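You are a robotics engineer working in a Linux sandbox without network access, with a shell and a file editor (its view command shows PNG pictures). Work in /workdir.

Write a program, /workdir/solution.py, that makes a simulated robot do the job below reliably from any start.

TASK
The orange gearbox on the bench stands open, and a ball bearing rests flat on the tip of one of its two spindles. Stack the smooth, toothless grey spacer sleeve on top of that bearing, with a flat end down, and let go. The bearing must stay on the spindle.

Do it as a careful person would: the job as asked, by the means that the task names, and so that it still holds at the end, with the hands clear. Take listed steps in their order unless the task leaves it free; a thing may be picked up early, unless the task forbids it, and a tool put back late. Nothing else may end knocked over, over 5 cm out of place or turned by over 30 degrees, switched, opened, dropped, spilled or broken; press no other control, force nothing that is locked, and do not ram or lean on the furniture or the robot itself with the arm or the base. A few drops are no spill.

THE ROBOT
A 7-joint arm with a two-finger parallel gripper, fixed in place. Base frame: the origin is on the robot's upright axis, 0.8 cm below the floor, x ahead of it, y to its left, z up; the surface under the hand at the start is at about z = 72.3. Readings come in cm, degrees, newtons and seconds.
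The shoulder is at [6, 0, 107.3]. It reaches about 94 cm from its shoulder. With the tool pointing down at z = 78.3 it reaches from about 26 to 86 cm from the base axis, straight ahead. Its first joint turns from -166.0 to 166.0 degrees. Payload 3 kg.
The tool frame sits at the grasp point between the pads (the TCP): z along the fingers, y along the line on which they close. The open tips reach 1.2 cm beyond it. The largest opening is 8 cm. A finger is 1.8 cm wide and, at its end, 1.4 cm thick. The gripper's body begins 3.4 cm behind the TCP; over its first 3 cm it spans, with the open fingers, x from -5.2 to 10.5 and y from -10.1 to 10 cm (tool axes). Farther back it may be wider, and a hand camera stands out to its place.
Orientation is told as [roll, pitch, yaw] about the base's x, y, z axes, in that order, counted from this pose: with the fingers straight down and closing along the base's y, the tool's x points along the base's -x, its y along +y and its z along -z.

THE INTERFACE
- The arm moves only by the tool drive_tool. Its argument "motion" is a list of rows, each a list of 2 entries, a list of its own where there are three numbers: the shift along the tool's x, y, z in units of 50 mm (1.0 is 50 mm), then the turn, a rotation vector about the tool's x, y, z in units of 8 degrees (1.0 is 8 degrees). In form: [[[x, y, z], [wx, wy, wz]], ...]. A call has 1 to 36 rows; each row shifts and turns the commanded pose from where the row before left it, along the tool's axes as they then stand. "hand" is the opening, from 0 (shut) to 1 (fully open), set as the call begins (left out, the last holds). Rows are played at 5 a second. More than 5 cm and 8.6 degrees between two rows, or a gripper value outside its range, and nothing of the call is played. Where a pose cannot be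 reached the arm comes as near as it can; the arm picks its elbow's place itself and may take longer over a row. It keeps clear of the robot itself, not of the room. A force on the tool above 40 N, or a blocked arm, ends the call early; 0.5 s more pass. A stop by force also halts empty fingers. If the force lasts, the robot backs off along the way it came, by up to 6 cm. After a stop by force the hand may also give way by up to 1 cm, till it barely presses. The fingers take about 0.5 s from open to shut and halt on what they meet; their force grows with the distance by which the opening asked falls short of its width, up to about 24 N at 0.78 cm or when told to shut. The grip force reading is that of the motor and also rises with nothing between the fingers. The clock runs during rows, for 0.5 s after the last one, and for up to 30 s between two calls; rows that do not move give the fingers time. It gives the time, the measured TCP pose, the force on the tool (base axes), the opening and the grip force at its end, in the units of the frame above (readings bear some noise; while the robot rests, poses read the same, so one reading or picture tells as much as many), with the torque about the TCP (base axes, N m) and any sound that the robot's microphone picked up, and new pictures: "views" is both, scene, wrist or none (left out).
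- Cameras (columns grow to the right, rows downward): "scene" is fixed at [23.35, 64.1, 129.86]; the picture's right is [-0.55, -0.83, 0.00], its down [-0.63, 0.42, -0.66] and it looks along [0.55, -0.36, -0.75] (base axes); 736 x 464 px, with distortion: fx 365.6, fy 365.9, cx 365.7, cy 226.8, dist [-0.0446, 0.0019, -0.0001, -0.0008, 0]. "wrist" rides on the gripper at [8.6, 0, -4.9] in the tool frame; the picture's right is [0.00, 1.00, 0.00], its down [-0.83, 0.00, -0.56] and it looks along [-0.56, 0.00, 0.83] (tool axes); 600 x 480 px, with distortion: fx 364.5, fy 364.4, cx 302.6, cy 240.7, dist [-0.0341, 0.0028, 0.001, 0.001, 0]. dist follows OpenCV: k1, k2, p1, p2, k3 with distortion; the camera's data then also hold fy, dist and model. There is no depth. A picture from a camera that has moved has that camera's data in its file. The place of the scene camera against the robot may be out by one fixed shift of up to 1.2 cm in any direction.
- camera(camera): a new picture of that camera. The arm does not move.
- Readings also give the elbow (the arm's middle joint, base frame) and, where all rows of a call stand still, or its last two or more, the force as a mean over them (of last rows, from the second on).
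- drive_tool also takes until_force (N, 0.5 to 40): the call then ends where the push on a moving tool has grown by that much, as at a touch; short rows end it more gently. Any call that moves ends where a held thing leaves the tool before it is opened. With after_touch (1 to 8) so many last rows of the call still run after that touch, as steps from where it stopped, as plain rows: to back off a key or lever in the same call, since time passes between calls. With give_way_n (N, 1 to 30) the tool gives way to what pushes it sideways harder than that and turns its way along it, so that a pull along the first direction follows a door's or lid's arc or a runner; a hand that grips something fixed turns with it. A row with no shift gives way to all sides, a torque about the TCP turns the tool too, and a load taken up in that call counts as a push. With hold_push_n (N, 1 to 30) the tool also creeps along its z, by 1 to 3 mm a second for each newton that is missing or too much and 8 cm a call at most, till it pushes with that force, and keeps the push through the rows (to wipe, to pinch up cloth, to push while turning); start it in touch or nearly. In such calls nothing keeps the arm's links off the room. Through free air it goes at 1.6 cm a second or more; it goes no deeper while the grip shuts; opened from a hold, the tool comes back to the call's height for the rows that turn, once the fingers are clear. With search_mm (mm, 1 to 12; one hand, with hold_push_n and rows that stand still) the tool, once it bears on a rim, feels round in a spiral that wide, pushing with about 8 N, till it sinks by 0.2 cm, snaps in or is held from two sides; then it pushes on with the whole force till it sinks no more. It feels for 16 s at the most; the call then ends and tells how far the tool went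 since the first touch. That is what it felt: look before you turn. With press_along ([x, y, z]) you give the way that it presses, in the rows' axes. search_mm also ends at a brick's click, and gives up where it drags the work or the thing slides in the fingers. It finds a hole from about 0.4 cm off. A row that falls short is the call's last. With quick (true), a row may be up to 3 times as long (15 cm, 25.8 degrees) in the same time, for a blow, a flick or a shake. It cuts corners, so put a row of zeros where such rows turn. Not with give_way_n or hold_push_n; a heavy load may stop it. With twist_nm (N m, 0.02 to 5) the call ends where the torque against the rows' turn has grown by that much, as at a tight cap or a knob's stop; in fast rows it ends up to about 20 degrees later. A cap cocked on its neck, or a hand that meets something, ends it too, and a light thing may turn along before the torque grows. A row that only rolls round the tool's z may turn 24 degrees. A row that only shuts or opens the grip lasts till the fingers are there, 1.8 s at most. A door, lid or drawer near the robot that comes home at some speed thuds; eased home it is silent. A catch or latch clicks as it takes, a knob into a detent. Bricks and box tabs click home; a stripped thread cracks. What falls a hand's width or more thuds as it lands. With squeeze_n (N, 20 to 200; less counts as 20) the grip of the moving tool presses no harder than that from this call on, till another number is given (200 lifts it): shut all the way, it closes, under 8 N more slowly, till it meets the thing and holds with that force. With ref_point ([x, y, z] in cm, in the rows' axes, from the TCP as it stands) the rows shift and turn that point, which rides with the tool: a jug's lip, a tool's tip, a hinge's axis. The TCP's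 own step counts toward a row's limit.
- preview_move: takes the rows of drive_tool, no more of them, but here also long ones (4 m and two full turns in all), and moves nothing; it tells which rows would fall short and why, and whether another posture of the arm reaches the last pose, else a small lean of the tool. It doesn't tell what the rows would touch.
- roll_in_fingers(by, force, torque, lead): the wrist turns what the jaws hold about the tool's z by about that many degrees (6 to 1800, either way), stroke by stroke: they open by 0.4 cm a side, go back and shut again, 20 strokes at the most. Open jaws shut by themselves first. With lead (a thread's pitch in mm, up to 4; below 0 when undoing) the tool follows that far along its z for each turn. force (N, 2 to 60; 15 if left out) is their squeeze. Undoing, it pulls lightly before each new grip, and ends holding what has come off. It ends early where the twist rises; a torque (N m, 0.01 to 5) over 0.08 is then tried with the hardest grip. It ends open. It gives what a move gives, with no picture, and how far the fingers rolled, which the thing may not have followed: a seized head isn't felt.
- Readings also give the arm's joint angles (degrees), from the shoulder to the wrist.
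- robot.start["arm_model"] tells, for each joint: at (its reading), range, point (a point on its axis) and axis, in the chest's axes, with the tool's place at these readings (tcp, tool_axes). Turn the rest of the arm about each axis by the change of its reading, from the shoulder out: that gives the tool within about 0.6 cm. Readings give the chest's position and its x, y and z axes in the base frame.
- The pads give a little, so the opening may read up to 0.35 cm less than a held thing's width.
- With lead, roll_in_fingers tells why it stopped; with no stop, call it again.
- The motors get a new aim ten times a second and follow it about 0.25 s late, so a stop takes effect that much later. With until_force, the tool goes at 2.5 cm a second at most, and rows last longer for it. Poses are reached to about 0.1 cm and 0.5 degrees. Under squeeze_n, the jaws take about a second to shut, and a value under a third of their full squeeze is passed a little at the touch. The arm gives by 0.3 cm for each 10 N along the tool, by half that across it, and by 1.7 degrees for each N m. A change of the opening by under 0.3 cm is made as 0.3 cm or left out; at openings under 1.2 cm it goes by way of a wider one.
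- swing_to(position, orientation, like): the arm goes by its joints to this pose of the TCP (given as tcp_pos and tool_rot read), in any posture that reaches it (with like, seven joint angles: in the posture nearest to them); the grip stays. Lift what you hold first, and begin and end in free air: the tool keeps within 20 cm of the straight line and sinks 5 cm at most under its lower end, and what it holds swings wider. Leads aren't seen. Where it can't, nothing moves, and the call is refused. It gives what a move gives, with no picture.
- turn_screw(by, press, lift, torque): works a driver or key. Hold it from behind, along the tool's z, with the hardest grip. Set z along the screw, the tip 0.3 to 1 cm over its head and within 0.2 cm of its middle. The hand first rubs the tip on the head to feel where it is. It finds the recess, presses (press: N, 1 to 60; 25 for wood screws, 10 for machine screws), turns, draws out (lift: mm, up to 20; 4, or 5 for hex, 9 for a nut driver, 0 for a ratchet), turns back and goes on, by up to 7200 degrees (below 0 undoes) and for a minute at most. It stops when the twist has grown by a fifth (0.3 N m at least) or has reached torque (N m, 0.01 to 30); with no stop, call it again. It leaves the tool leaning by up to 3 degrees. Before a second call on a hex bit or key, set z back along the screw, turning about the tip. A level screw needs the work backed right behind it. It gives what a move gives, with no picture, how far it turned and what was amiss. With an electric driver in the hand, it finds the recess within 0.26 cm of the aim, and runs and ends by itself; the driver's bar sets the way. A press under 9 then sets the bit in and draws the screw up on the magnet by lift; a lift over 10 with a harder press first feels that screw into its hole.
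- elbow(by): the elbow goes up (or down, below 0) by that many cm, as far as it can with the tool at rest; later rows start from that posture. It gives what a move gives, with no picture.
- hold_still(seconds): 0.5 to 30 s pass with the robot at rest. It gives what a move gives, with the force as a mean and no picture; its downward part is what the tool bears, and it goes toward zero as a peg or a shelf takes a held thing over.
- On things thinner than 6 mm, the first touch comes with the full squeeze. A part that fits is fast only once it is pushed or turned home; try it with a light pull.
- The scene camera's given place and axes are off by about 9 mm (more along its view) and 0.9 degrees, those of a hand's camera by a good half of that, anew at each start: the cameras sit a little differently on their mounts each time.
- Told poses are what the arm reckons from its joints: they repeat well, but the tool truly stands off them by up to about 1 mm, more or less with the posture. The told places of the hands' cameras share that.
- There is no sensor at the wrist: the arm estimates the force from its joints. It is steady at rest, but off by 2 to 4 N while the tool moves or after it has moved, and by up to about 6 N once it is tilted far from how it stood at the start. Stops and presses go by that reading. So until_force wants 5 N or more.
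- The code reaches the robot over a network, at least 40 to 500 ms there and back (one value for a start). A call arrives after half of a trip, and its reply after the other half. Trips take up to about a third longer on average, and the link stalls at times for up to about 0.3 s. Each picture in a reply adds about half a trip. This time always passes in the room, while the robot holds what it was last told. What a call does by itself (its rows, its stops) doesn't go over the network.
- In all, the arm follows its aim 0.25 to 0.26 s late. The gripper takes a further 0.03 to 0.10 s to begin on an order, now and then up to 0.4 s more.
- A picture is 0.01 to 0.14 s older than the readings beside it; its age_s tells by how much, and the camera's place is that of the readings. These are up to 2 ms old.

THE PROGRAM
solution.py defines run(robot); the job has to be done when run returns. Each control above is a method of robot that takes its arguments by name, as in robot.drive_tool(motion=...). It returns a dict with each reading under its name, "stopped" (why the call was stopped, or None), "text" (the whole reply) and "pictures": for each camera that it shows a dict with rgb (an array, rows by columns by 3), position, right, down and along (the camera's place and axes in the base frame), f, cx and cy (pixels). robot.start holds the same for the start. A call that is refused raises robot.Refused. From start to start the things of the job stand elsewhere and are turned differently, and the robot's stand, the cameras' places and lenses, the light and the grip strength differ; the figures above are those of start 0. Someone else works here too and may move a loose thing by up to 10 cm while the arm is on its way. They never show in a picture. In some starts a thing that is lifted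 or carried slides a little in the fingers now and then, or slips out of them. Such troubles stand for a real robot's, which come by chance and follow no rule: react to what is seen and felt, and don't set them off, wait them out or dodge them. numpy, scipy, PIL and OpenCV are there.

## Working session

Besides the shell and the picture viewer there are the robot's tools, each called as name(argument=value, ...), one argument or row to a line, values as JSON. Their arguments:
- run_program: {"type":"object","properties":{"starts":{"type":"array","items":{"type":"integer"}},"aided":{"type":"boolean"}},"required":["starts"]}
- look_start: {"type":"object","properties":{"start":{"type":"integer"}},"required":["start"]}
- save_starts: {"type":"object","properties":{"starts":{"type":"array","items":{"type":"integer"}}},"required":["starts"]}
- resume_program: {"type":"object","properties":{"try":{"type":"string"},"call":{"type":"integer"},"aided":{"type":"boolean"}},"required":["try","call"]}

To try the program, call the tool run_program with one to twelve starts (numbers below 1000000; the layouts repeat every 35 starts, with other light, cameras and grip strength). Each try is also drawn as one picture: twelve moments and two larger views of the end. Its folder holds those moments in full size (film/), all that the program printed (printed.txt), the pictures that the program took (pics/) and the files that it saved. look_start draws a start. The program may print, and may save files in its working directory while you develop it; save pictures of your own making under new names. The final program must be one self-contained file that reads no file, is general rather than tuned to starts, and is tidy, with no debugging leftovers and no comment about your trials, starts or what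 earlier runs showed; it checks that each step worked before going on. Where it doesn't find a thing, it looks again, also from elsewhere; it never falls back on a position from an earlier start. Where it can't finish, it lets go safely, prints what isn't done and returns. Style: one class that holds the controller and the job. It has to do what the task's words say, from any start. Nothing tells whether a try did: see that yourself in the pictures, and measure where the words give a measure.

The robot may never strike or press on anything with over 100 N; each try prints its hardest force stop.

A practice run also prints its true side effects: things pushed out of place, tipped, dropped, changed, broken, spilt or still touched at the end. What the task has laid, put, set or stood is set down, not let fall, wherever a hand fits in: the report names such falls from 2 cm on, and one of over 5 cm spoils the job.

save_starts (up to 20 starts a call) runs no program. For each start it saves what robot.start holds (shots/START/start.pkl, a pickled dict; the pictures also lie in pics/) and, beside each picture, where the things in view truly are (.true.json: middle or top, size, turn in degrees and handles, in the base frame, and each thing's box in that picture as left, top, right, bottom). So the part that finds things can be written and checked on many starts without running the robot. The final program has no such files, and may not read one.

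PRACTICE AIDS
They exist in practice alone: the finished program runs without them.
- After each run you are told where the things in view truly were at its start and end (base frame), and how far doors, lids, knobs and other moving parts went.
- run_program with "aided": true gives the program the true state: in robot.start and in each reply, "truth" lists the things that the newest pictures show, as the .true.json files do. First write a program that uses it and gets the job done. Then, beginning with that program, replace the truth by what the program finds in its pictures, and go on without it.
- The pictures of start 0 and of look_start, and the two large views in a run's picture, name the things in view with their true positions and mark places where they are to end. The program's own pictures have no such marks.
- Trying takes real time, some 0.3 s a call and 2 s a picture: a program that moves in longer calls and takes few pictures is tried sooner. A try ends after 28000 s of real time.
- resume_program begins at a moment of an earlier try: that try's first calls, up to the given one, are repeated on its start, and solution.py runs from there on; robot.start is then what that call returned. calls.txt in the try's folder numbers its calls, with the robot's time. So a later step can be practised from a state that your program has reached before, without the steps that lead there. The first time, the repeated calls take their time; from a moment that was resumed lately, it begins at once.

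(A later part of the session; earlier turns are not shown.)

```bash
cd /workdir && sed -n 1,420p src/b_job.py
```

```text
# ------------------------------------------------------------------- the job

class SpacerStacker:
    """Drives the arm and does the job, checking each step before the next."""

    def __init__(self, robot):
        self.robot = robot
        self.reading = robot.start
        self.mount = np.zeros(6)    # error of the hand camera's told place and axes
        self.bench = NOMINAL_BENCH
        self.bearing = None         # middle of the bearing's top face
        self.station = None         # pose beside the gearbox where the held spacer is measured
        self.last_seen = None       # where the spacer was last seen or held
        self.gripped = None         # the middle of its top face, in the tool frame
        self.laying_tilt = None     # the hand's tilt at which it is to be set down
        self.overturned = False     # whether it seemed upside down at the last pick
        self.turnovers = 0
        self.blocked = []           # grips on the way to which the hand met something
        self.gearbox_view = None    # the gearbox from straight above
        self.bench_views = []       # views from which the bare bench is mapped
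        view = self.view()
        self.lens = (view.place - self.pose[:3]) @ tool_axes(self.pose)
        self.gaze = view.axes[:, 2] @ tool_axes(self.pose)

    def run(self):
        try:
            self.find_bearing()
            self.survey_bench()
            self.measure_bearing()
            for _ in range(MOST_PICKS):
                if self.pick_spacer() and self.carry(self.station):
                    self.stack()
                    if not self.holding and self.stack_stands():
                        self.move(raised(self.station, 12))
                        print("Done: the spacer stands on the bearing, and the hand is clear.")
                        return
                self.empty_hand()
            raise RuntimeError("it could not be brought there in a sure grip")
        except (RuntimeError, self.robot.Refused) as trouble:
            self.let_go_safely()
            print(f"Not done: the spacer is not stacked on the bearing, because {trouble}.")

    # ------------------------------------------------------------ controller

    @property
    def pose(self):
        return np.r_[self.reading["tcp_pos"], self.reading["tool_rot"]]

    @property
    def holding(self):
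        return self.spans(2 * SPACER_R) or self.spans(SPACER_H)

    @property
    def fell_short(self):
        return "out of reach" in self.reading["text"]

    def spans(self, width):
        return abs(self.reading["finger_gap"] - width) < 0.45

    def view(self):
        """The hand camera's picture in the newest reading."""
        return remount(make_view(self.reading["pictures"]["wrist"], True), self.mount)

    def play(self, rows, rest=2, **options):
        """Play rows and come to rest. Returns whether the tool met something."""
        rows = rows + [[[0, 0, 0], [0, 0, 0]]] * rest
        for first in range(0, len(rows), 36):
            self.reading = self.robot.drive_tool(motion=rows[first:first + 36], **options)
            stopped = self.reading["stopped"]
            if stopped or self.fell_short:
                return bool(stopped) and "left the tool" not in stopped
        return False

    def move(self, *goals, step=3.0, **options):
        """Go through the poses. Returns whether the last one was reached."""
        met = self.play(rows_through(self.pose, goals, step), **options)
        if met and "until_force" not in options:
            raise RuntimeError("the arm met something on its way")
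        return not met and np.linalg.norm((self.pose - goals[-1])[:3]) < 0.5

    def look(self, *goals, **options):
        """Go through the poses and take a picture with the hand at rest."""
        self.move(*goals, rest=3, views="wrist", **options)
        return self.view()

    def aloft(self, pose):
        """The pose, at least high enough to clear the things on the bench."""
        return at_height(pose, max(pose[2], self.bench + 15))

    def fly_to(self, goal, hand=1.0):
        """Lead the empty hand to a pose and take a picture. Returns whether it got there.

        It is quick only high up and short of the fixtures, and feels the rest of its way.
        """
        if abs(self.reading["joint angles"][2]) > 70:
            self.untangle()
        start, end = self.aloft(self.pose), self.aloft(goal)
        quick = [start]
        if apart(start, end) > 10 or abs(to_polar(end)[5] - to_polar(start)[5]) > 30:
            quick += [eased(drawn_in(pose, CLEAR_REACH)) for pose in (start, end)]
        if apart(end, SHOULDER) < CLEAR_REACH:
            quick.append(end)
        self.move(*quick, hand=hand)
        return self.move(end, goal, step=1.5, until_force=GUARD, views="wrist")

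    def untangle(self):
        """Swing the shoulder back to its usual posture, high up."""
        start, pose = self.aloft(self.pose), self.lookout(azimuth(self.pose), 22)
        if self.move(start, eased(drawn_in(start, CLEAR_REACH)), pose):
            with suppress(self.robot.Refused):
                self.reading = self.robot.swing_to(
                    position=pose[:3].tolist(), orientation=pose[3:].tolist(),
                    like=[float(azimuth(pose)), -5, 0, 116, 0, 92, 0])

    def touch_down(self, goal):
        """Lower the hand toward a goal. Returns whether it bore twice on the same spot."""
        for _ in range(4):
            height = self.pose[2]
            if not self.play(rows_through(self.pose, [goal], 0.12), until_force=7):
                return False
            if height - self.pose[2] < 0.08:
                return True
        return False

    def aim(self, target, turn, tilt, distance):
        """The pose from which the hand camera looks straight at a point."""
        pose = pose_at(target, turn, tilt)
        pose[:3] -= tool_axes(pose) @ (self.lens + distance * self.gaze)
        return pose

    def lookout(self, toward, tilt):
        """A high pose near the robot, from which to look over the bench."""
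        return from_polar(np.array([44, np.clip(toward, -115, 115), self.bench + 40, 0, tilt, 0]))

    def finger_cover(self, view):
        """A test for points that the fingers hide from the hand camera."""
        tcp, axes, gap = self.pose[:3], tool_axes(self.pose), self.reading["finger_gap"]

        def hidden(points):
            line = (np.linspace(points, 0.6 * points + 0.4 * view.place, 12) - tcp) @ axes
            return ((abs(line[..., 0]) < 1.1) & (abs(line[..., 1]) > gap / 2 - 0.15)
                    & (line[..., 2] < 1.4)).any(axis=0)

        return hidden

    # ---------------------------------------------------- bearing and bench

    def start_views(self):
        return [make_view(picture, name == "wrist")
                for name, picture in self.robot.start["pictures"].items()]

    def find_bearing(self):
        """Look round the bench till the bearing shows straight ahead of the hand."""
        level = at_height(SHOULDER, self.bench + BEARING_HEIGHT)
        hints = [place for view in self.start_views()
                 for place in bearing_candidates(view, level, 96)[:1]]
        sweep = azimuth(self.pose) + np.array([0, 45, 90, -45, -90, -135, 135])
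        for toward in [*map(azimuth, hints), *sweep]:
            for _ in range(2):
                view = self.look(self.lookout(toward, -10), hand=1.0)
                found = bearing_candidates(view, level, 96)
                if not found:
                    break
                toward = azimuth(found[0])
                if abs(toward - azimuth(self.pose)) < 8:
                    self.bearing = found[0]
                    self.bench_views.append(view)
                    return
        raise RuntimeError("no bearing was seen in an orange gearbox")

    def survey_bench(self):
        """Look over the bench between the robot and the gearbox, and note the spacer."""
        views = [self.look(self.lookout(azimuth(self.bearing) + side, 22)) for side in (25, -25)]
        self.bench_views += views
        found = [peak for view in views + self.start_views()
                 for peak in spacer_candidates(view, self.bench, UP)]
        if found:
            self.last_seen = max(found, key=lambda peak: peak[0])[1]

    def measure_bearing(self):
        """Sight the bearing from all round, which also tells how the camera is mounted.

        Tall fixtures stand beside the gearbox, so the hand feels its way straight out to it.
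        """
        sightings = []

        def sight(*way, rough):
            for lift in (0, 1.5, 3):
                view = self.look(*(raised(pose, lift) for pose in way))
                near = bearing_candidates(view, self.bearing, 8) if rough else []
                slack = (0.5, 1.0) if rough else (0.2, 0.4)
                fit = fit_rims(view, BEARING, (near + [self.bearing])[0], slack)
                if fit.support > 0.5 and apart(self.pose, way[-1]) < 2:
                    sightings.append((view, in_camera(view, fit.top)))
                    self.bench_views.append(view)
                    self.mount, self.bearing = solve_mount(sightings)
                    self.bench = self.bearing[2] - BEARING_HEIGHT
                    return view
            raise RuntimeError("the bearing could not be measured from close by")

        def facing(turn, tilt, reach):
            return drawn_in(self.aim(self.bearing, turn, tilt, 25), reach)

        self.move(self.lookout(azimuth(self.bearing), -5))
        if not self.move(facing(0, -5, 75), step=1.5, until_force=GUARD):
            raise RuntimeError("the way to the gearbox is blocked")
        sight(facing(0, -5, 75), rough=True)
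        sight(facing(90, 0, 76), rough=True)
        self.gearbox_view = sight(facing(180, 15, 76), facing(180, GRIP_TILT, 90), rough=True)
        self.station = self.choose_station()
        sight(raised(self.station, 4), self.station, rough=False)
        sight(pose_at(raised(self.bearing, HOVER_HEIGHT), 180), rough=False)

    def confirm_bearing(self):
        """Fit the bearing at its place, if need be in a second picture from a little higher."""
        fit = fit_rims(self.view(), BEARING, self.bearing, (0.1, 0.03))
        if fit.support < 0.55:
            fit = fit_rims(self.look(raised(self.pose, 1)), BEARING, self.bearing, (0.1, 0.03))
        if fit.support < 0.55:
            raise RuntimeError("the bearing no longer rests on its spindle")
        self.bearing = fit.top

    def room_map(self):
        """A 1 cm grid over the bench, with each cell's distance from all but bare bench."""
        grid = level_grid(at_height((self.pose[:3] + self.bearing) / 2, self.bench), 50, MAP_STEP)
        bare = np.any([bare_bench(remount(view, self.mount), grid)
                       for view in self.bench_views], axis=0)
        return grid[::4, ::4], ndimage.distance_transform_edt(bare)[::4, ::4] * MAP_STEP

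    def choose_station(self):
        """A pose over bare bench that still has the bearing in the hand camera's view."""
        grid, room = self.room_map()
        short, aside = ((self.bearing - grid) @ unit(azimuth(self.bearing) + side)
                        for side in (0, 90))
        cost = short + 0.2 * abs(aside) - 3 * np.minimum(room, 3)
        cost += 100 * ((abs(short - 9.5) > 1.2) | (abs(aside) > 7))
        place = at_height(grid[lowest_cell(cost)], self.bearing[2] + HOVER_HEIGHT)
        return np.r_[place, pose_at(self.bearing, 180)[3:]]

    # --------------------------------------------------------------- picking

    def overhead(self, place):
        """The pose for a close look straight down on a place on the bench."""
        place = at_height(place, self.bench + SPACER_H)
        return self.aim(place, turn_range(place)[1], GRIP_TILT, 24)

    def search_poses(self, place):
        """Poses that look on a place from above, then aslant for a spacer on its side."""
        place, distance = at_height(place, self.bench + SPACER_H), apart(place, SHOULDER)
        yield self.overhead(place)
        yield self.aim(place, 55, -10 if distance > 36 else 68, 32)
        yield self.aim(place, -48, -10 if distance > 45 else 68, 32)
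        if distance > 60:
            yield drawn_in(self.aim(place, 175, 5, 24), 76)

    def likely_places(self):
        """The spacer's last place, then those that a look round the bench suggests."""
        if self.last_seen is not None:
            yield self.last_seen
        for side in (0, -40, 40, 80, -80):
            for tilt in (25, 0):
                self.fly_to(self.lookout(azimuth(self.bearing) + side, tilt))
                for spacer in spacer_fits(self.view(), self.bench)[:1]:
                    yield spacer.top

    def find_spacer(self):
        """The spacer's fit, and a view of its surroundings from straight above.

        It lies on its side if a face shows aslant but none from above.
        """
        for pose in (pose for place in self.likely_places() for pose in self.search_poses(place)):
            self.fly_to(pose)
            fits = spacer_fits(self.view(), self.bench)
            if fits and apart(self.view().place, fits[0].top) > 4:
                place = fits[0].top
                lying = [fit for fit in fits if lean(fit.normal) > 45 and apart(fit.top, place) < 3]
                self.fly_to(self.overhead(place))
                fits = spacer_fits(self.view(), self.bench) or lying
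            if fits:
                self.bench_views.append(self.view())
                return fits[0], self.view()
        raise RuntimeError("it was not found within reach")

    def choose_attitude(self, point, choices, view):
        """Of (turn, tilt, drawback) choices, the pose that is clearest of other things."""
        grid = level_grid(at_height(point, self.bench), 16, MAP_STEP)
        heights = 3.5 * (from_above(view, grid)[1] & ~bare_bench(view, grid))
        rgb, shown = from_above(remount(self.gearbox_view, self.mount), grid + WALL_HEIGHT * UP)
        walls = ndimage.binary_opening(orange(rgb) > 0.5) & shown & (apart(grid, self.bearing) < 13)
        heights[ndimage.binary_dilation(walls)] = WALL_HEIGHT + 0.5
        heights[apart(grid, self.bearing) < 3] = BEARING_HEIGHT + 1.5

        def cost(choice):
            turn, tilt, drawback = choice
            axes = tool_axes(pose_at(point, turn, tilt))
            hand = point + np.vstack([FINGER_POINTS, BODY_POINTS]) @ axes.T
            columns, rows, _ = np.round((hand - grid[0, 0]) / MAP_STEP).astype(int).T
            overlap = np.maximum(heights[rows, columns] - (hand[:, 2] - self.bench), 0)
            if (overlap * (heights[rows, columns] > WALL_HEIGHT)).max() > 0.8:
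                return np.inf
            fingers, body = np.split(overlap, [len(FINGER_POINTS)])
            return 4 * fingers.mean() + 15 * body.mean() + drawback

        best = min(choices, key=cost)
        if np.isinf(cost(best)):
            raise RuntimeError("it lies where the hand cannot get at it")
        return pose_at(point, *best[:2])

    def choose_grip(self, spacer, view, tilt):
        """A grip across a level diameter, or by the ends if it has rolled against something."""
        point = at_height(spacer_middle(spacer), max(spacer_middle(spacer)[2], self.bench + 2))
        least, easiest, most = turn_range(point)
        blocked = [unit(grip[5]) for grip in self.blocked if apart(grip, point) < 2]
        choices = []
        for turn in np.arange(-80, most, 3):
            ahead, across = unit(azimuth(point) + turn + np.array([0, 90]))
            askew = abs(across @ spacer.normal)
            if blocked and lean(spacer.normal) > 75:
                askew = min(askew, abs(ahead @ spacer.normal))
            tried = sum(way @ ahead > 0.9 for way in blocked)
            drawback = 30 * max(askew - 0.06, 0) + abs(turn - easiest) / 300 + 2 * tried
            choices.append((turn, tilt, drawback) if turn >= least else (turn, 10, drawback + 1))
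        return self.choose_attitude(point, choices, view)

    def refit(self, spacer, slack):
        """Fit the spacer again, in the picture just taken between the open fingers."""
        view, top, normal = self.view(), spacer.top, spacer.normal
        if normal @ (view.place - spacer_middle(spacer)) < 0:
            top, normal = top - SPACER_H * normal, -normal
        return fit_rims(view, SPACER_ON_BENCH, top, (slack, 1.5 * slack), normal,
                        0.08 * (lean(normal) > 0), self.finger_cover(view))

    def seems_overturned(self, spacer):
        """Whether the spacer seems to have landed upside down since it was first gripped."""
        return (self.gripped is not None and self.turnovers < MOST_TURNOVERS
                and lean(spacer.normal) < 5 and abs(self.pose[4] - GRIP_TILT) < 5
                and chamfer_glint(self.view(), spacer.top) < 0.25)

    def pick_spacer(self):
        """Grip the spacer. Returns whether it is held so that it can be stacked.

        Dark surroundings dull the chamfer's glint, so the spacer is gripped for
        tipping only if it still seems overturned after being moved to free bench.
        """
        spacer, view = self.find_spacer()
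        may_tip = self.overturned and 36 < apart(spacer.top, SHOULDER) < 61
        self.overturned = False
        for tilt in (GRIP_TILT, TIPPING_TILTS[0]):
            grip = self.choose_grip(spacer, view, tilt)
            if not self.fly_to(raised(grip, 3.3), hand=AJAR):
                self.blocked.append(grip)
                return self.again("The hand could not get near the spacer")
            spacer = self.refit(spacer, 0.3)
            if spacer.support < 0.45:
                return self.again("The spacer is no longer where it was")
            self.overturned |= self.seems_overturned(spacer)
            if not (self.overturned and may_tip):
                break
        if not self.close_on(spacer, np.r_[grip_point(spacer), grip[3:]]):
            return False
        if grip[4] == TIPPING_TILTS[0]:
            self.laying_tilt = TIPPING_TILTS[1]
            self.turnovers += 1
        if self.overturned or self.spans(SPACER_H) or abs(self.laying_tilt - GRIP_TILT) > 5:
            return self.again("The spacer has to be set upright first")
        return True

    def close_on(self, spacer, grip):
        """Lower the open fingers round the spacer and shut them. Returns whether they hold it."""
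        self.move(raised(grip, 2), step=1.0, until_force=GUARD)
        if self.touch_down(grip) or self.fell_short:
            self.blocked.append(grip)
            return self.again("The fingers could not get down beside the spacer")
        self.look(grip)
        if lean(spacer.normal) < 5:
            spacer = self.refit(spacer, 0.15)
            if spacer.support < 0.35 or apart(spacer.top, self.pose) > 0.5:
                return self.again("The spacer is not between the fingers")
        top, normal = np.array([spacer.top - self.pose[:3], spacer.normal]) @ tool_axes(self.pose)
        level_tilt = (np.degrees(np.arctan2(normal[0], -normal[2])) + 80) % 180 - 80
        self.gripped, self.laying_tilt = top * [1, 0, 1], np.clip(level_tilt, -15, 40)
        self.play([], rest=4, hand=0.0)
        return self.holding or self.again("The fingers missed the spacer")

    @staticmethod
    def again(reason):
        print(f"{reason}; trying again.")
        return False

    # -------------------------------------------------------------- carrying

    def carry_height(self, place):
        """Low over the bench, rising to clear the gearbox."""
        return np.interp(apart(place, self.bearing), [14, 22],
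                         [self.bearing[2] + HOVER_HEIGHT, self.bench + CARRY_HEIGHT])

    def carry(self, goal):
        """Take the spacer to a pose, over bare bench. Returns whether it got there."""
        grid, room = self.room_map()
        distance = apart(grid, SHOULDER)
        cost = 1 + 12 * np.clip(1 - room / 6, 0, 1) ** 2
        cost += 50 * ((distance < 28) | (distance > apart(self.station, SHOULDER) + 1))
        start, end = (lowest_cell(apart(grid, pose)) for pose in (self.pose, goal))
        cells = cheapest_path(cost, start, end)
        path = ndimage.uniform_filter1d(grid[cells], 5, axis=0, mode="nearest")[2:-2:2]
        turns = np.linspace(to_polar(self.pose)[5], to_polar(goal)[5], len(path))
        most = np.interp(apart(path, SHOULDER), [30, 55], [50, 200])
        way = [pose_at(at_height(place, self.carry_height(place)), turn)
               for place, turn in zip(path, np.clip(turns, turn_range(path)[0], most))]
        lifted = at_height(self.pose, self.carry_height(self.pose))
        self.look(raised(self.pose, 0.5), *map(eased, [lifted, *way]), goal)
        if not self.holding:
            return self.again("The spacer has slipped out of the fingers")
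        return not self.fell_short or self.again("The arm cannot get there in this posture")

    def set_down(self):
        """Lower the held spacer onto free bench, as near level as the hand can turn it."""
        grid, room = self.room_map()
```

```bash
cd /workdir && sed -n 420,524p src/b_job.py
```

```text
        grid, room = self.room_map()
        cost = apart(grid, self.pose) + 6 * np.clip(9 - room, 0, 9)
        cost += 100 * ((apart(grid, self.bearing) < 22) | (abs(apart(grid, SHOULDER) - 50) > 10))
        spot = grid[lowest_cell(cost)]
        if self.carry(pose_at(raised(spot, CARRY_HEIGHT), 70)):
            choices = [(turn, self.laying_tilt, abs(turn - 70) / 300)
                       for turn in range(60, 101, 10)]
            around = level_grid(spot, 14, 1)
            view = max(self.bench_views, key=lambda seen: from_above(seen, around)[1].sum())
            laying = self.choose_attitude(raised(spot, 2.5), choices, view)
            self.move(raised(laying, 1.5), until_force=GUARD)
        if self.holding:
            self.touch_down(at_height(self.pose, self.bench + 0.7))

    def empty_hand(self):
        """Set down what is held, open the fingers and rise."""
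        if self.holding:
            self.set_down()
        self.last_seen = self.pose[:3]
        self.play([], rest=4, hand=AJAR)
        self.move(self.aloft(self.pose), step=1.5)

    def let_go_safely(self):
        try:
            self.empty_hand()
        except (RuntimeError, self.robot.Refused):
            if self.holding:
                self.touch_down(at_height(self.pose, self.bench + 0.7))
            self.play([], rest=4, hand=AJAR)
            self.move(raised(self.pose, 8), until_force=GUARD)

    # -------------------------------------------------------------- stacking

    def measure_held(self):
        """At the station, fit the bearing and the held spacer in one picture."""
        self.confirm_bearing()
        view = self.view()
        gripped = self.pose[:3] + tool_axes(self.pose) @ self.gripped
        held = max((fit_rims(view, SPACER_AT_GEARBOX, raised(gripped, -sunk), (0.25, 0.4),
                             lean_slack=0.05, hidden=self.finger_cover(view))
                    for sunk in (0.0, 0.5, 1.0)), key=lambda fit: fit.support)
        slid = np.linalg.norm(held.top - gripped) > 1.0 or lean(held.normal) > 6
        return held if held.support > 0.62 and not slid else None

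    def stack(self):
        """Set the spacer on the bearing and let go; keep it if it needs a new grip."""
        for attempt in range(5):
            held = self.holding and self.measure_held()
            if not held:
                self.again("The spacer has slid too far in the fingers")
                return
            if self.lower_onto_bearing(held, 0.05 + 0.015 * attempt) or not self.holding:
                self.play([], rest=5, hand=AJAR)
                self.move(raised(self.pose, 4), step=0.7)
                return
            self.again("The spacer does not sit true on the bearing")
            self.look(raised(self.pose, 0.2), raised(self.pose, 2),
                      at_height(self.station, self.pose[2] + 2), self.station, step=1.5)

    def lower_onto_bearing(self, held, slack):
        """Bring the spacer level and centred into touch. Returns whether it sits so."""
        view = self.view()
        top, normal = in_camera(view, held.top), held.normal @ view.axes
        level = Rotation.from_rotvec(np.cross(held.normal, UP))
        seat = np.r_[raised(self.bearing, SPACER_H) - level.apply(held.top - self.pose[:3]),
                     (level * rotation(self.pose)).as_euler("xyz", degrees=True)]

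        def top_face(view):
            return view.place + view.axes @ top, view.axes @ normal

        def unmoved(view):
            hidden = self.finger_cover(view)
            return self.holding and spacer_is_at(view, *top_face(view), 0.055, slack, hidden)

        def imbalance(view):
            """The share of the stack's balance that the spacer's offset and lean use up."""
            middle, axis = top_face(view)
            offset = apart(middle - (SPACER_H + BEARING_H) * axis, self.bearing)
            return offset / TOPPLING_OFFSET + lean(axis) / TOPPLING_LEAN

        way = [at_height(self.pose, seat[2] + 1.7), raised(seat, 1.7), raised(seat, 0.7)]
        view, touch = self.look(*way, step=1.5), seat[2]
        for allowed in (0.3, 0.37, 0.44, 0.5):
            if self.fell_short or not unmoved(view):
                break
            rows = rows_through(self.pose, [raised(seat, 0.45), raised(seat, -0.6)], 0.06)
            met = self.play(rows, until_force=5, views="wrist")
            if met and abs(self.pose[2] - touch) < 0.2 and imbalance(self.view()) < allowed:
                return unmoved(self.view())
            touch = self.pose[2]
            view = self.look(at_height(self.pose, seat[2] + 0.6), step=0.2)
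        return False

    def stack_stands(self):
        """Look aslant on the gearbox. Returns whether the spacer stands on the bearing."""
        for height in (9, 12):
            view = self.look(raised(self.pose, 3), pose_at(raised(self.bearing, height), 180))
            if spacer_is_at(view, raised(self.bearing, SPACER_H), UP, 0.3, 0.7):
                return True
        self.confirm_bearing()
        return self.again("The spacer is not on the bearing")


def run(robot):
    SpacerStacker(robot).run()
```

```bash
cd /workdir && sed -n 1,521p src/a_vision.py
```

```text
"""Stack the spacer sleeve on the bearing that balances on a gearbox spindle.

Lengths are in cm and angles in degrees, in the robot's base frame. A tool pose
is [x, y, z, roll, pitch, yaw]. The hand's turn is its yaw counted from the
arm's direction: at 0 the camera is on the robot's side, at 180 on the far side.
"""
from contextlib import suppress
from types import SimpleNamespace

import cv2
import numpy as np
from scipy import ndimage
from scipy.linalg import block_diag
from scipy.optimize import least_squares
from scipy.sparse import coo_matrix
from scipy.sparse.csgraph import dijkstra
from scipy.spatial.transform import Rotation

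UP = np.array([0.0, 0.0, 1.0])

# The robot.
SHOULDER = np.array([6.0, 0.0, 107.3])
NOMINAL_BENCH = 72.0    # only aims the first looks; the height is then measured
GRIP_TILT = 30.0        # gives the reach to the gearbox, with the camera looking down
TIPPING_TILTS = 48, -24  # gripped and set down at these, the spacer comes to lie on its side
GRIP_HEIGHT = 1.95      # TCP over the spacer's foot, which the fingertips then just clear
AJAR = 0.7              # an opening that just clears the spacer
FINGER_POINTS = np.array([(x, side * y, z) for x in (-0.9, 0.0, 0.9) for side in (-1, 1)
                          for y in (3.0, 3.7, 4.4) for z in (1.2, 0.0, -1.2)])
BODY_POINTS = np.array([(x, y, -3.4) for x in np.linspace(-5.2, 10.5, 16) for y in range(-10, 11)])

# The parts. A rim is (radius, depth under the top face, kind, weight of the
# brightness step, weight of the orange-to-grey step).
SPACER_R, SPACER_H, SPACER_BORE = 2.1, 2.2, 0.9
BEARING_R, BEARING_H, BEARING_BORE = 2.4, 1.4, 0.95
BEARING_HEIGHT, WALL_HEIGHT = 7.5, 6.0      # tops of the bearing and the gearbox, over its foot
SPACER_ON_BENCH = [(2.09, 0.08, "top", 1.0, 1.0), (2.01, 0.0, "top", 1.0, 0.0),
                   (0.87, 0.08, "top", 1.0, 1.0), (0.95, 0.0, "top", 1.0, 0.0),
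                   (2.09, 2.12, "foot", 1.0, 1.0), (0.87, 2.12, "bore foot", 1.0, 1.0)]
SPACER_AT_GEARBOX = [(2.09, 0.08, "top", 0.2, 1.0), (0.87, 0.08, "top", 0.2, 1.0),
                     (2.09, 2.12, "foot", 1.0, 1.0), (0.87, 2.12, "bore foot", 1.0, 1.0)]
BEARING = [(2.34, 0.06, "top", 0.2, 1.0), (2.0, 0.0, "top", 1.0, 1.0),
           (1.35, 0.0, "top", 1.0, 1.0), (1.0, 0.06, "top", 0.2, 1.0)]

# The job.
MAP_STEP = 0.25         # cell size of the maps of bare bench
CLEAR_REACH = 62.0      # so far from the shoulder, the hand is short of the tall fixtures
CARRY_HEIGHT = 6.0      # TCP over the bench on the way to the gearbox
HOVER_HEIGHT = 3.7      # TCP over the bearing before the spacer is lowered
TOPPLING_OFFSET = 0.3   # the stack falls if the spacer is set down so far off the spindle
TOPPLING_LEAN = 2.5     # or so far from level
GUARD = 12.0            # newtons at which a move near other things is stopped
MOST_PICKS = 30
MOST_TURNOVERS = 3


# ------------------------------------------------------------------ geometry

def unit(degrees):
    """Level unit vector(s) for the given direction(s)."""
    a = np.radians(degrees)
    return np.stack([np.cos(a), np.sin(a), np.zeros_like(a)], axis=-1)


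def direction(vector):
    return np.degrees(np.arctan2(vector[1], vector[0]))


def normed(v):
    return v / np.maximum(np.linalg.norm(v, axis=-1, keepdims=True), 1e-9)


def at_height(place, z):
    """A point or a pose, moved to the height z."""
    return np.r_[place[:2], z, place[3:]]


def raised(place, by):
    return at_height(place, place[2] + by)


def apart(a, b):
    """Level distance between points or poses."""
    return np.linalg.norm(a[..., :2] - b[..., :2], axis=-1)


def azimuth(place):
    return direction(place[:3] - SHOULDER)


def pose_at(point, turn, tilt=GRIP_TILT):
    return np.r_[point, 0.0, tilt, azimuth(point) + turn]


def face_axes(normal):
    """Two unit vectors that span the face with the given normal."""
    return np.eye(3)[:2] - np.outer(normal[:2], normal + UP) / (1 + normal[2])


def rotation(pose):
    return Rotation.from_euler("xyz", pose[3:], degrees=True)


def tool_axes(pose):
    return rotation(pose).as_matrix() * [-1.0, 1.0, -1.0]


def to_polar(pose):
    """[distance from the shoulder, azimuth, z, roll, pitch, turn] of a pose."""
    turn = (pose[5] - azimuth(pose) + 135) % 360 - 135
    return np.r_[apart(pose, SHOULDER), azimuth(pose), pose[2:5], turn]


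def from_polar(polar):
    return np.r_[(SHOULDER + polar[0] * unit(polar[1]))[:2], polar[2:5], polar[5] + polar[1]]


def drawn_in(pose, reach):
    """The pose, brought within that distance of the shoulder."""
    polar = to_polar(pose)
    return from_polar(np.r_[min(polar[0], reach), polar[1:]])


def rows_through(pose, goals, step):
    """drive_tool rows that lead round the robot from a pose through the goals."""
    rows = []
    for goal in goals:
        start, end = to_polar(pose), to_polar(goal)
        out, swing, up, roll, pitch, turn = end - start
        way = np.linalg.norm([out, np.radians(swing) * max(start[0], end[0]), up])
        count = np.ceil(max(1, way / step, np.linalg.norm([roll, pitch, turn + swing]) / 7))
        for polar in np.linspace(start, end, int(count) + 1)[1:]:
            following, axes = from_polar(polar), tool_axes(pose)
            twist = Rotation.from_matrix(axes.T @ tool_axes(following)).as_rotvec(degrees=True)
            rows.append([((following - pose)[:3] @ axes / 5).tolist(), (twist / 8).tolist()])
            pose = following
    return rows


def turn_range(place):
    """The least, the easiest and the greatest turn of the tilted hand, low over a place."""
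    distance = apart(place, SHOULDER)
    return (np.interp(distance, [54, 63, 73, 80], [-80, 10, 100, 170]),
            np.interp(distance, [34, 46, 60, 68], [10, 70, 70, 180]),
            np.interp(distance, [30, 40, 59, 68], [50, 100, 100, 200]))


def eased(pose):
    """The pose with less outward tilt, so that the wrist cannot flip over while it turns."""
    tilt = np.interp(to_polar(pose)[5], [50, 100], [GRIP_TILT, 8])
    return np.r_[pose[:4], min(pose[4], tilt), pose[5]]


# ------------------------------------------------------------------- cameras

def make_view(picture, on_hand):
    axes = np.array([picture[k] for k in ("right", "down", "along")], float).T
    place = np.array(picture["position"], float)
    return SimpleNamespace(
        rgb=np.asarray(picture["rgb"], np.float32), on_hand=on_hand,
        told_axes=axes, told_place=place, axes=axes, place=place,
        focal=np.array([picture["f"], picture.get("fy", picture["f"])]),
        middle=np.array([picture["cx"], picture["cy"]]),
        dist=np.array(picture.get("dist", np.zeros(5)), float))


def remount(view, mount):
    """Correct a hand camera's told pose by the shift and turn on its mount."""
    view.place = view.told_place + view.told_axes @ mount[:3]
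    view.axes = view.told_axes @ Rotation.from_rotvec(mount[3:]).as_matrix()
    return view


def in_camera(view, points):
    return (points - view.place) @ view.axes


def project(view, points):
    q = in_camera(view, points)
    x, y = (np.clip(q[..., i] / np.maximum(q[..., 2], 1e-3), -1.5, 1.5) for i in (0, 1))
    k1, k2, p1, p2, k3 = view.dist
    r2 = x * x + y * y
    gain = 1 + r2 * (k1 + r2 * (k2 + r2 * k3))
    bent = np.stack([x * gain + 2 * p1 * x * y + p2 * (r2 + 2 * x * x),
                     y * gain + 2 * p2 * x * y + p1 * (r2 + 2 * y * y)], axis=-1)
    return bent * view.focal + view.middle


def in_picture(view, px, margin=2):
    size = np.array(view.rgb.shape[1::-1])
    return np.all((px > margin) & (px < size - 1 - margin), axis=-1)


def behind_fingers(view, points):
    """Where the open fingers may stand in the hand camera's way."""
    q = in_camera(view, points)
    return view.on_hand & (q[..., 1] > 0.25 * q[..., 2]) & (abs(q[..., 0]) > 0.22 * q[..., 2])


def sample(image, px):
    return cv2.remap(image, px.astype(np.float32), None, cv2.INTER_LINEAR,
                     borderMode=cv2.BORDER_REPLICATE)


def slopes(image, blur):
    """Change per pixel along the columns and along the rows."""
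    soft = cv2.GaussianBlur(image, (0, 0), blur)
    return cv2.Scharr(soft, -1, 1, 0) / 32, cv2.Scharr(soft, -1, 0, 1) / 32


def tones(rgb):
    """Brightness and warmth (orange against grey) as two channels."""
    return np.dstack([rgb @ np.float32([0.3, 0.59, 0.11]), rgb[..., 0] - rgb[..., 2]])


def lightness(rgb):
    return np.log(rgb.mean(axis=-1) + 25)


def saturation(rgb):
    return np.ptp(rgb, axis=-1) / (rgb.max(axis=-1) + 10)


def orange(rgb):
    hue = (rgb[..., 1] - rgb[..., 2]) / np.maximum(rgb[..., 0] - rgb[..., 2], 1)
    return np.clip((saturation(rgb) - 0.3) / 0.25, 0, 1) * (hue > 0.2) * (hue < 0.68)


def solve_mount(sightings):
    """The hand camera's mount error and the place of the one point it has sighted.

    A sighting is a view and that point in the view's own axes.
    """
    def misfit(x):
        errors = [x[:6] / [0.3, 0.3, 0.8, 0.008, 0.008, 0.008], [x[9] / 0.005]]
        for view, seen in sightings:
            miss = in_camera(remount(view, x[:6]), x[6:9]) - seen * (1 + x[9])
            sight, distance = normed(seen), np.linalg.norm(seen)
            errors.append((miss - sight * (miss @ sight)) / (0.015 + 0.0012 * distance))
            errors.append([miss @ sight / (0.02 + 0.0004 * distance ** 2)])
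        return np.concatenate(errors)

    view, seen = sightings[-1]
    x = least_squares(misfit, np.r_[np.zeros(6), view.place + view.axes @ seen, 0.0]).x
    return x[:6], x[6:9]


# --------------------------------------------------------------- rim fitting

def rim_points(state, rims, angles):
    """Points on the rims, and their outward directions.

    state: the middle of the top face, then its normal.
    """
    normal = normed(state[3:])
    out = np.dstack([np.cos(angles), np.sin(angles)]) @ face_axes(normal)
    points = np.concatenate([state[:3] + rim[0] * out - rim[1] * normal for rim in rims])
    return points, np.concatenate([out] * len(rims))


def rim_profiles(view, gradients, state, spread, rims, offsets, hidden):
    """Edge strength across each visible arc, and how the arcs move with the state."""
    arcs, each = 20, 7
    angles = np.arange(arcs * each).reshape(arcs, each) * 2 * np.pi / (arcs * each)
    points, out = rim_points(state, rims, angles)
    px = project(view, points)
    along = normed(project(view, rim_points(state, rims, angles + 0.01)[0]) - px)
    across = along[..., ::-1] * [1, -1]
    kind = np.repeat([rim[2] for rim in rims], arcs)[:, None]
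    ray, offset = normed(view.place - points), points - state[:3]
    crossing = offset - ray * (offset @ state[3:] / np.maximum(ray @ state[3:], 1e-3))[..., None]
    seen = in_picture(view, px, 3)
    seen &= (kind != "foot") | ((out * ray).sum(-1) > 0.08)
    seen &= (kind != "bore foot") | (np.linalg.norm(crossing, axis=-1) < SPACER_BORE - 0.15)
    if hidden is not None:
        seen &= ~hidden(points)
    keep = seen.all(axis=1)
    moves = np.stack([((project(view, rim_points(state + 0.01 * way, rims, angles)[0]) - px)
                       * across).sum(-1).mean(-1) / 0.01 for way in spread.T], axis=-1)
    probes = (px[:, :, None] + across[:, :, None] * offsets[:, None]).reshape(-1, len(offsets), 2)
    steps = sum(sample(g, probes).reshape(*px.shape[:2], -1, 2) * across[..., i, None, None]
                for i, g in enumerate(gradients)).mean(axis=1)
    weights = np.repeat([rim[3:] for rim in rims], arcs, axis=0)[:, None]
    return np.linalg.norm(steps * weights, axis=-1)[keep], moves[keep]


def vote_on_edges(strength, moves, offsets, change, width):
    """The step, found by a narrowing random search, that lays most arcs on edges."""
    rng = np.random.default_rng(0)
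    votes = strength / (ndimage.maximum_filter1d(strength, 80, axis=1) + 1.5)
    best = np.zeros((1, 5))
    for size, blur, kept in ((1.0, 20, 150), (0.2, 12, 60), (0.08, 5, 20), (0.03, 2, 1)):
        tried = best[rng.integers(len(best), size=5000)] + rng.normal(0, width * size, (5000, 5))
        tried = np.vstack([best, tried])
        index = np.clip((tried @ moves.T - offsets[0]) * 10 + 0.5, 0, len(offsets) - 1).astype(int)
        score = ndimage.gaussian_filter1d(votes, blur, axis=1)[np.arange(len(votes)), index]
        best = tried[np.argsort(0.2 * ((change + tried) ** 2).sum(1) - score.sum(1))[:kept]]
    return best[0]


def settle_on_edges(strength, moves, offsets, change):
    """The step that lays the arcs on their nearest edges, and the share that agree."""
    crest = strength >= ndimage.maximum_filter1d(strength, 15, axis=1)
    peak = np.argmax(crest * strength * np.exp(-0.5 * (offsets / 1.5) ** 2), axis=1)
    height = strength[np.arange(len(peak)), peak]
    near_peak = abs(offsets - offsets[peak, None]) < 1.5
    cap = np.maximum(strength - 0.7 * height[:, None], 0) * near_peak
    shift = (cap * offsets).sum(axis=1) / (cap.sum(axis=1) + 1e-9)
    trust = height / (height + 2.0) / 0.4
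    step = least_squares(lambda d: np.r_[(moves @ d - shift) * trust, change + d],
                         np.zeros(5), loss="cauchy", f_scale=1.5).x
    return step, np.mean((abs(moves @ step - shift) < 1.5) & (height > 1.0))


def fit_rims(view, rims, top, slack, normal=UP, lean_slack=0.0, hidden=None):
    """Fit a ring-shaped part to the edges in one picture.

    top and normal are where its top face is expected; slack is how far off it
    may be (across the line of sight, along it). The result's support is the
    share of the arcs in view that lie on an edge.
    """
    gradients = slopes(tones(view.rgb), 0.7)
    guess = np.r_[top, normal]
    sight = normed(top - view.place)
    spread = block_diag(slack[0] * np.eye(3) + (slack[1] - slack[0]) * np.outer(sight, sight),
                        lean_slack * face_axes(normal).T)
    reach = 6 + 2 * slack[0] * view.focal[0] / np.linalg.norm(top - view.place)
    offsets = np.arange(-reach, reach, 0.1)
    change, support = np.zeros(5), 0.0
    for width in (1.0, 0.5, 0.0, 0.0):
        state = guess + spread @ change
        strength, moves = rim_profiles(view, gradients, state, spread, rims, offsets, hidden)
        if len(strength) < 8:
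            break
        if width:
            step = vote_on_edges(strength, moves, offsets, change, width)
        else:
            step, support = settle_on_edges(strength, moves, offsets, change)
        change = change + step
    state = guess + spread @ change
    return SimpleNamespace(top=state[:3], normal=normed(state[3:]), support=support)


def spacer_is_at(view, top, normal, aside, beyond, hidden=None):
    """Whether the spacer's top face shows at a place, or at most so far aside or beyond."""
    fit = fit_rims(view, SPACER_AT_GEARBOX[:2], top, (0.2, 0.3), normal, hidden=hidden)
    sight, shift = normed(top - view.place), fit.top - top
    return (fit.support > 0.6 and -0.5 < shift @ sight < beyond
            and np.linalg.norm(np.cross(shift, sight)) < aside)


def chamfer_glint(view, top):
    """How brightly the far side of the bore's chamfer shines. Only one end has this chamfer."""
    away = direction(top - view.place) + np.linspace(-60, 60, 41)
    points = top + unit(away)[:, None] * np.linspace(0.65, 1.15, 26)[:, None]
    light = ndimage.uniform_filter1d(lightness(sample(view.rgb, project(view, points))), 5, axis=0)
    beside = np.maximum(light[:, :4].mean(axis=1), light[:, -4:].mean(axis=1))
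    return np.percentile(light[:, 7:19].max(axis=1) - beside, 70)


def spacer_middle(fit):
    return fit.top - fit.normal * SPACER_H / 2


def grip_point(fit):
    depth = SPACER_H / 2 * abs(fit.normal[2]) + SPACER_R * np.linalg.norm(fit.normal[:2])
    return raised(spacer_middle(fit), GRIP_HEIGHT - depth)


def lean(normal):
    """How far a face is from level."""
    return np.degrees(np.arctan2(np.linalg.norm(normal[:2]), normal[2]))


# ----------------------------------------------------------- maps from above

def level_grid(middle, half, step):
    """Points on a level square; x grows with the columns and y with the rows."""
    ticks = np.arange(-round(half / step), round(half / step) + 1) * step
    x, y = np.meshgrid(ticks, ticks)
    return middle + np.dstack([x, y, np.zeros_like(x)])


def from_above(view, grid):
    """The picture laid onto a level grid, and where it shows that grid."""
    px = project(view, grid)
    return sample(view.rgb, px), in_picture(view, px) & ~behind_fingers(view, grid)


def ring_mean(image, inner, outer, step):
    radius = np.linalg.norm(level_grid(0, outer, step), axis=-1)
    kernel = ((radius >= inner) & (radius <= outer)).astype(np.float32)
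    return cv2.filter2D(image.astype(np.float32), -1, kernel / kernel.sum())


def edge_field(gx, gy, faint):
    """Edge directions as doubled angles, fading out where the slope is faint."""
    return np.array([gx * gx - gy * gy, 2 * gx * gy]) / (gx * gx + gy * gy + faint ** 2)


def circle_cover(edges, radius, step):
    """How much of a circle around each cell runs along edges."""
    offset = level_grid(0, radius + 0.4, step)
    band = np.exp(-0.5 * ((np.linalg.norm(offset, axis=-1) - radius) / 0.08) ** 2)
    turn = 2 * np.arctan2(offset[..., 1], offset[..., 0])
    cover = sum(cv2.filter2D(part, -1, (band * wave(turn) / band.sum()).astype(np.float32))
                for part, wave in zip(edges, (np.cos, np.sin)))
    return np.maximum(cover, 0)


def peaks(score, least, grid, step, reach):
    """(score, place) wherever a score has a clear peak within reach, best first."""
    top = (score >= ndimage.maximum_filter(score, int(4 / step))) & (score > least)
    found = sorted(zip(score[top], grid[top]), key=lambda peak: -peak[0])
    return [peak for peak in found if 15 < apart(peak[1], SHOULDER) < reach]


def bearing_candidates(view, middle, half):
    """Places of rings of the bearing's size with orange around them."""
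    step = 0.2
    grid = level_grid(middle, half, step)
    rgb, shown = from_above(view, grid)
    edges = edge_field(*slopes(np.log(rgb[..., 2] + 25), 0.6), 0.03)
    around = (ring_mean(orange(rgb) * shown, 2.7, 4.6, step)
              / (ring_mean(shown, 2.7, 4.6, step) + 0.05))
    score = (circle_cover(edges, BEARING_R, step) * circle_cover(edges, BEARING_BORE, step)
             * np.clip(2.5 * around - 0.8, 0, 1))
    return [place for _, place in peaks(score * shown, 0.35, grid, step, 96)]


def face_height(bench, normal):
    """Height of the middle of the spacer's face when its lowest point is on the bench."""
    return bench + SPACER_H * max(normal[2], 0) + SPACER_R * np.linalg.norm(normal[:2])


def spacer_candidates(view, bench, normal):
    """(score, place, normal) of plain grey faces with the spacer's rim and bore."""
    step, along = 0.125, view.axes[:, 2]
    distance = (face_height(bench, normal) - view.place[2]) / along[2]
    face = face_axes(normal)
    slanted = face - np.outer(face[:, 2] / along[2], along)
    grid = view.place + distance * along + level_grid(0, min(distance, 45), step)[..., :2] @ slanted
    px = project(view, grid)
    rgb = sample(view.rgb, px)
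    light = lightness(rgb)
    gx, gy = slopes(light, 0.8)
    slope, edges = np.hypot(gx, gy), edge_field(gx, gy, 0.012)
    hollow = ring_mean(light, 1.15, 1.85, step) - ring_mean(light, 0.5, 0.8, step)
    rough = ring_mean(slope, 1.35, 1.65, step) / (ring_mean(slope, 0.75, 1.05, step) + 1e-3)
    score = (circle_cover(edges, SPACER_R, step) * circle_cover(edges, SPACER_BORE, step)
             * np.clip(0.3 + 2 * hollow, 0, 1) * np.clip(1.5 - 4 * rough, 0, 1)
             * np.clip(3 - 10 * ring_mean(saturation(rgb), 1.15, 1.85, step), 0, 1))
    least = 0.27 if lean(normal) else 0.35   # a leaning face loses its lower rim in its shadow
    found = peaks(score * in_picture(view, px, 5), least, grid, step, 86)
    return [(*peak, normal) for peak in found]


def mirrored_fit(view, bench, fit):
    """The fit with the face turned the other way from the line of sight, which looks alike."""
    sight = normed(fit.top - view.place)
    normal = 2 * (fit.normal @ sight) * sight - fit.normal
    top = view.place + sight * (face_height(bench, normal) - view.place[2]) / sight[2]
    return fit_rims(view, SPACER_ON_BENCH, top, (0.3, 0.5), normal, 0.15)


def well_supported(fits):
    """The fits that can be trusted, best first. One that was free to lean needs more support."""
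    sure = [fit for fit in fits if fit.support > (0.75 if lean(fit.normal) else 0.55)]
    return sorted(sure, key=lambda fit: -fit.support)


def spacer_fits(view, bench):
    """The ways in which the spacer fits a view, be it flat, leaning or on its side."""
    fits = [fit_rims(view, SPACER_ON_BENCH, place, (0.3, 0.5))
            for _, place, _ in spacer_candidates(view, bench, UP)[:1]]
    aslant = lean(-view.axes[:, 2]) > 30
    if aslant or not fits or fits[0].support < 0.7:
        normals = [np.sin(tilt) * unit(toward) + np.cos(tilt) * UP
                   for tilt, count in zip(np.radians([22, 42, 62, 90]), (8, 12, 16, 24))
                   for toward in np.arange(count) * 360 / count]
        found = [candidate for normal in normals if -normal @ view.axes[:, 2] > 0.25
                 for candidate in spacer_candidates(view, bench, normal)]
        fits += [fit_rims(view, SPACER_ON_BENCH, place, (0.3, 0.5), normal, 0.15)
                 for _, place, normal in sorted(found, key=lambda peak: -peak[0])[:8]]
    fits = well_supported(fits)
    return well_supported(fits + [mirrored_fit(view, bench, fit) for fit in fits[:1] if aslant])


def bare_bench(view, grid):
    """Which cells of a map show nothing but the plain bench top."""
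    rgb, shown = from_above(view, grid)
    light = lightness(rgb)
    plain = shown & (np.hypot(*slopes(light, 0.7)) < 0.035) & (saturation(rgb) < 0.2)
    if not plain.any():
        return plain
    tint = cv2.GaussianBlur(np.log((rgb[..., 0] + 25) / (rgb[..., 2] + 25)), (0, 0), 1)
    plain &= abs(tint - np.median(tint[plain])) < 0.08
    plain &= light > np.percentile(light[shown], 70) - 0.5
    disc = cv2.getStructuringElement(cv2.MORPH_ELLIPSE, (9, 9))
    patches, _ = ndimage.label(cv2.morphologyEx(np.uint8(plain), cv2.MORPH_OPEN, disc))
    return (patches > 0) & (np.bincount(patches.ravel())[patches] * MAP_STEP ** 2 > 25)


def lowest_cell(cost):
    return np.unravel_index(np.argmin(cost), cost.shape)


def cheapest_path(cost, start, end):
    """The cells (row, column) of the cheapest way across a map."""
    cells = np.arange(cost.size).reshape(cost.shape)
    steps = ((0, 1), (1, 0), (1, 1), (1, -1))
    here = np.tile(cells[1:-1, 1:-1].ravel(), len(steps))
    there = np.concatenate([np.roll(cells, step, (0, 1))[1:-1, 1:-1].ravel() for step in steps])
    length = np.repeat(np.linalg.norm(steps, axis=1), len(here) // len(steps))
    fare = length * (cost.flat[here] + cost.flat[there])
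    graph = coo_matrix((fare, (here, there)), (cost.size, cost.size))
    _, before = dijkstra(graph.tocsr(), False, cells[end], return_predecessors=True)
    path = [cells[start]]
    while before[path[-1]] >= 0:
        path.append(before[path[-1]])
    return np.unravel_index(path, cost.shape)
```

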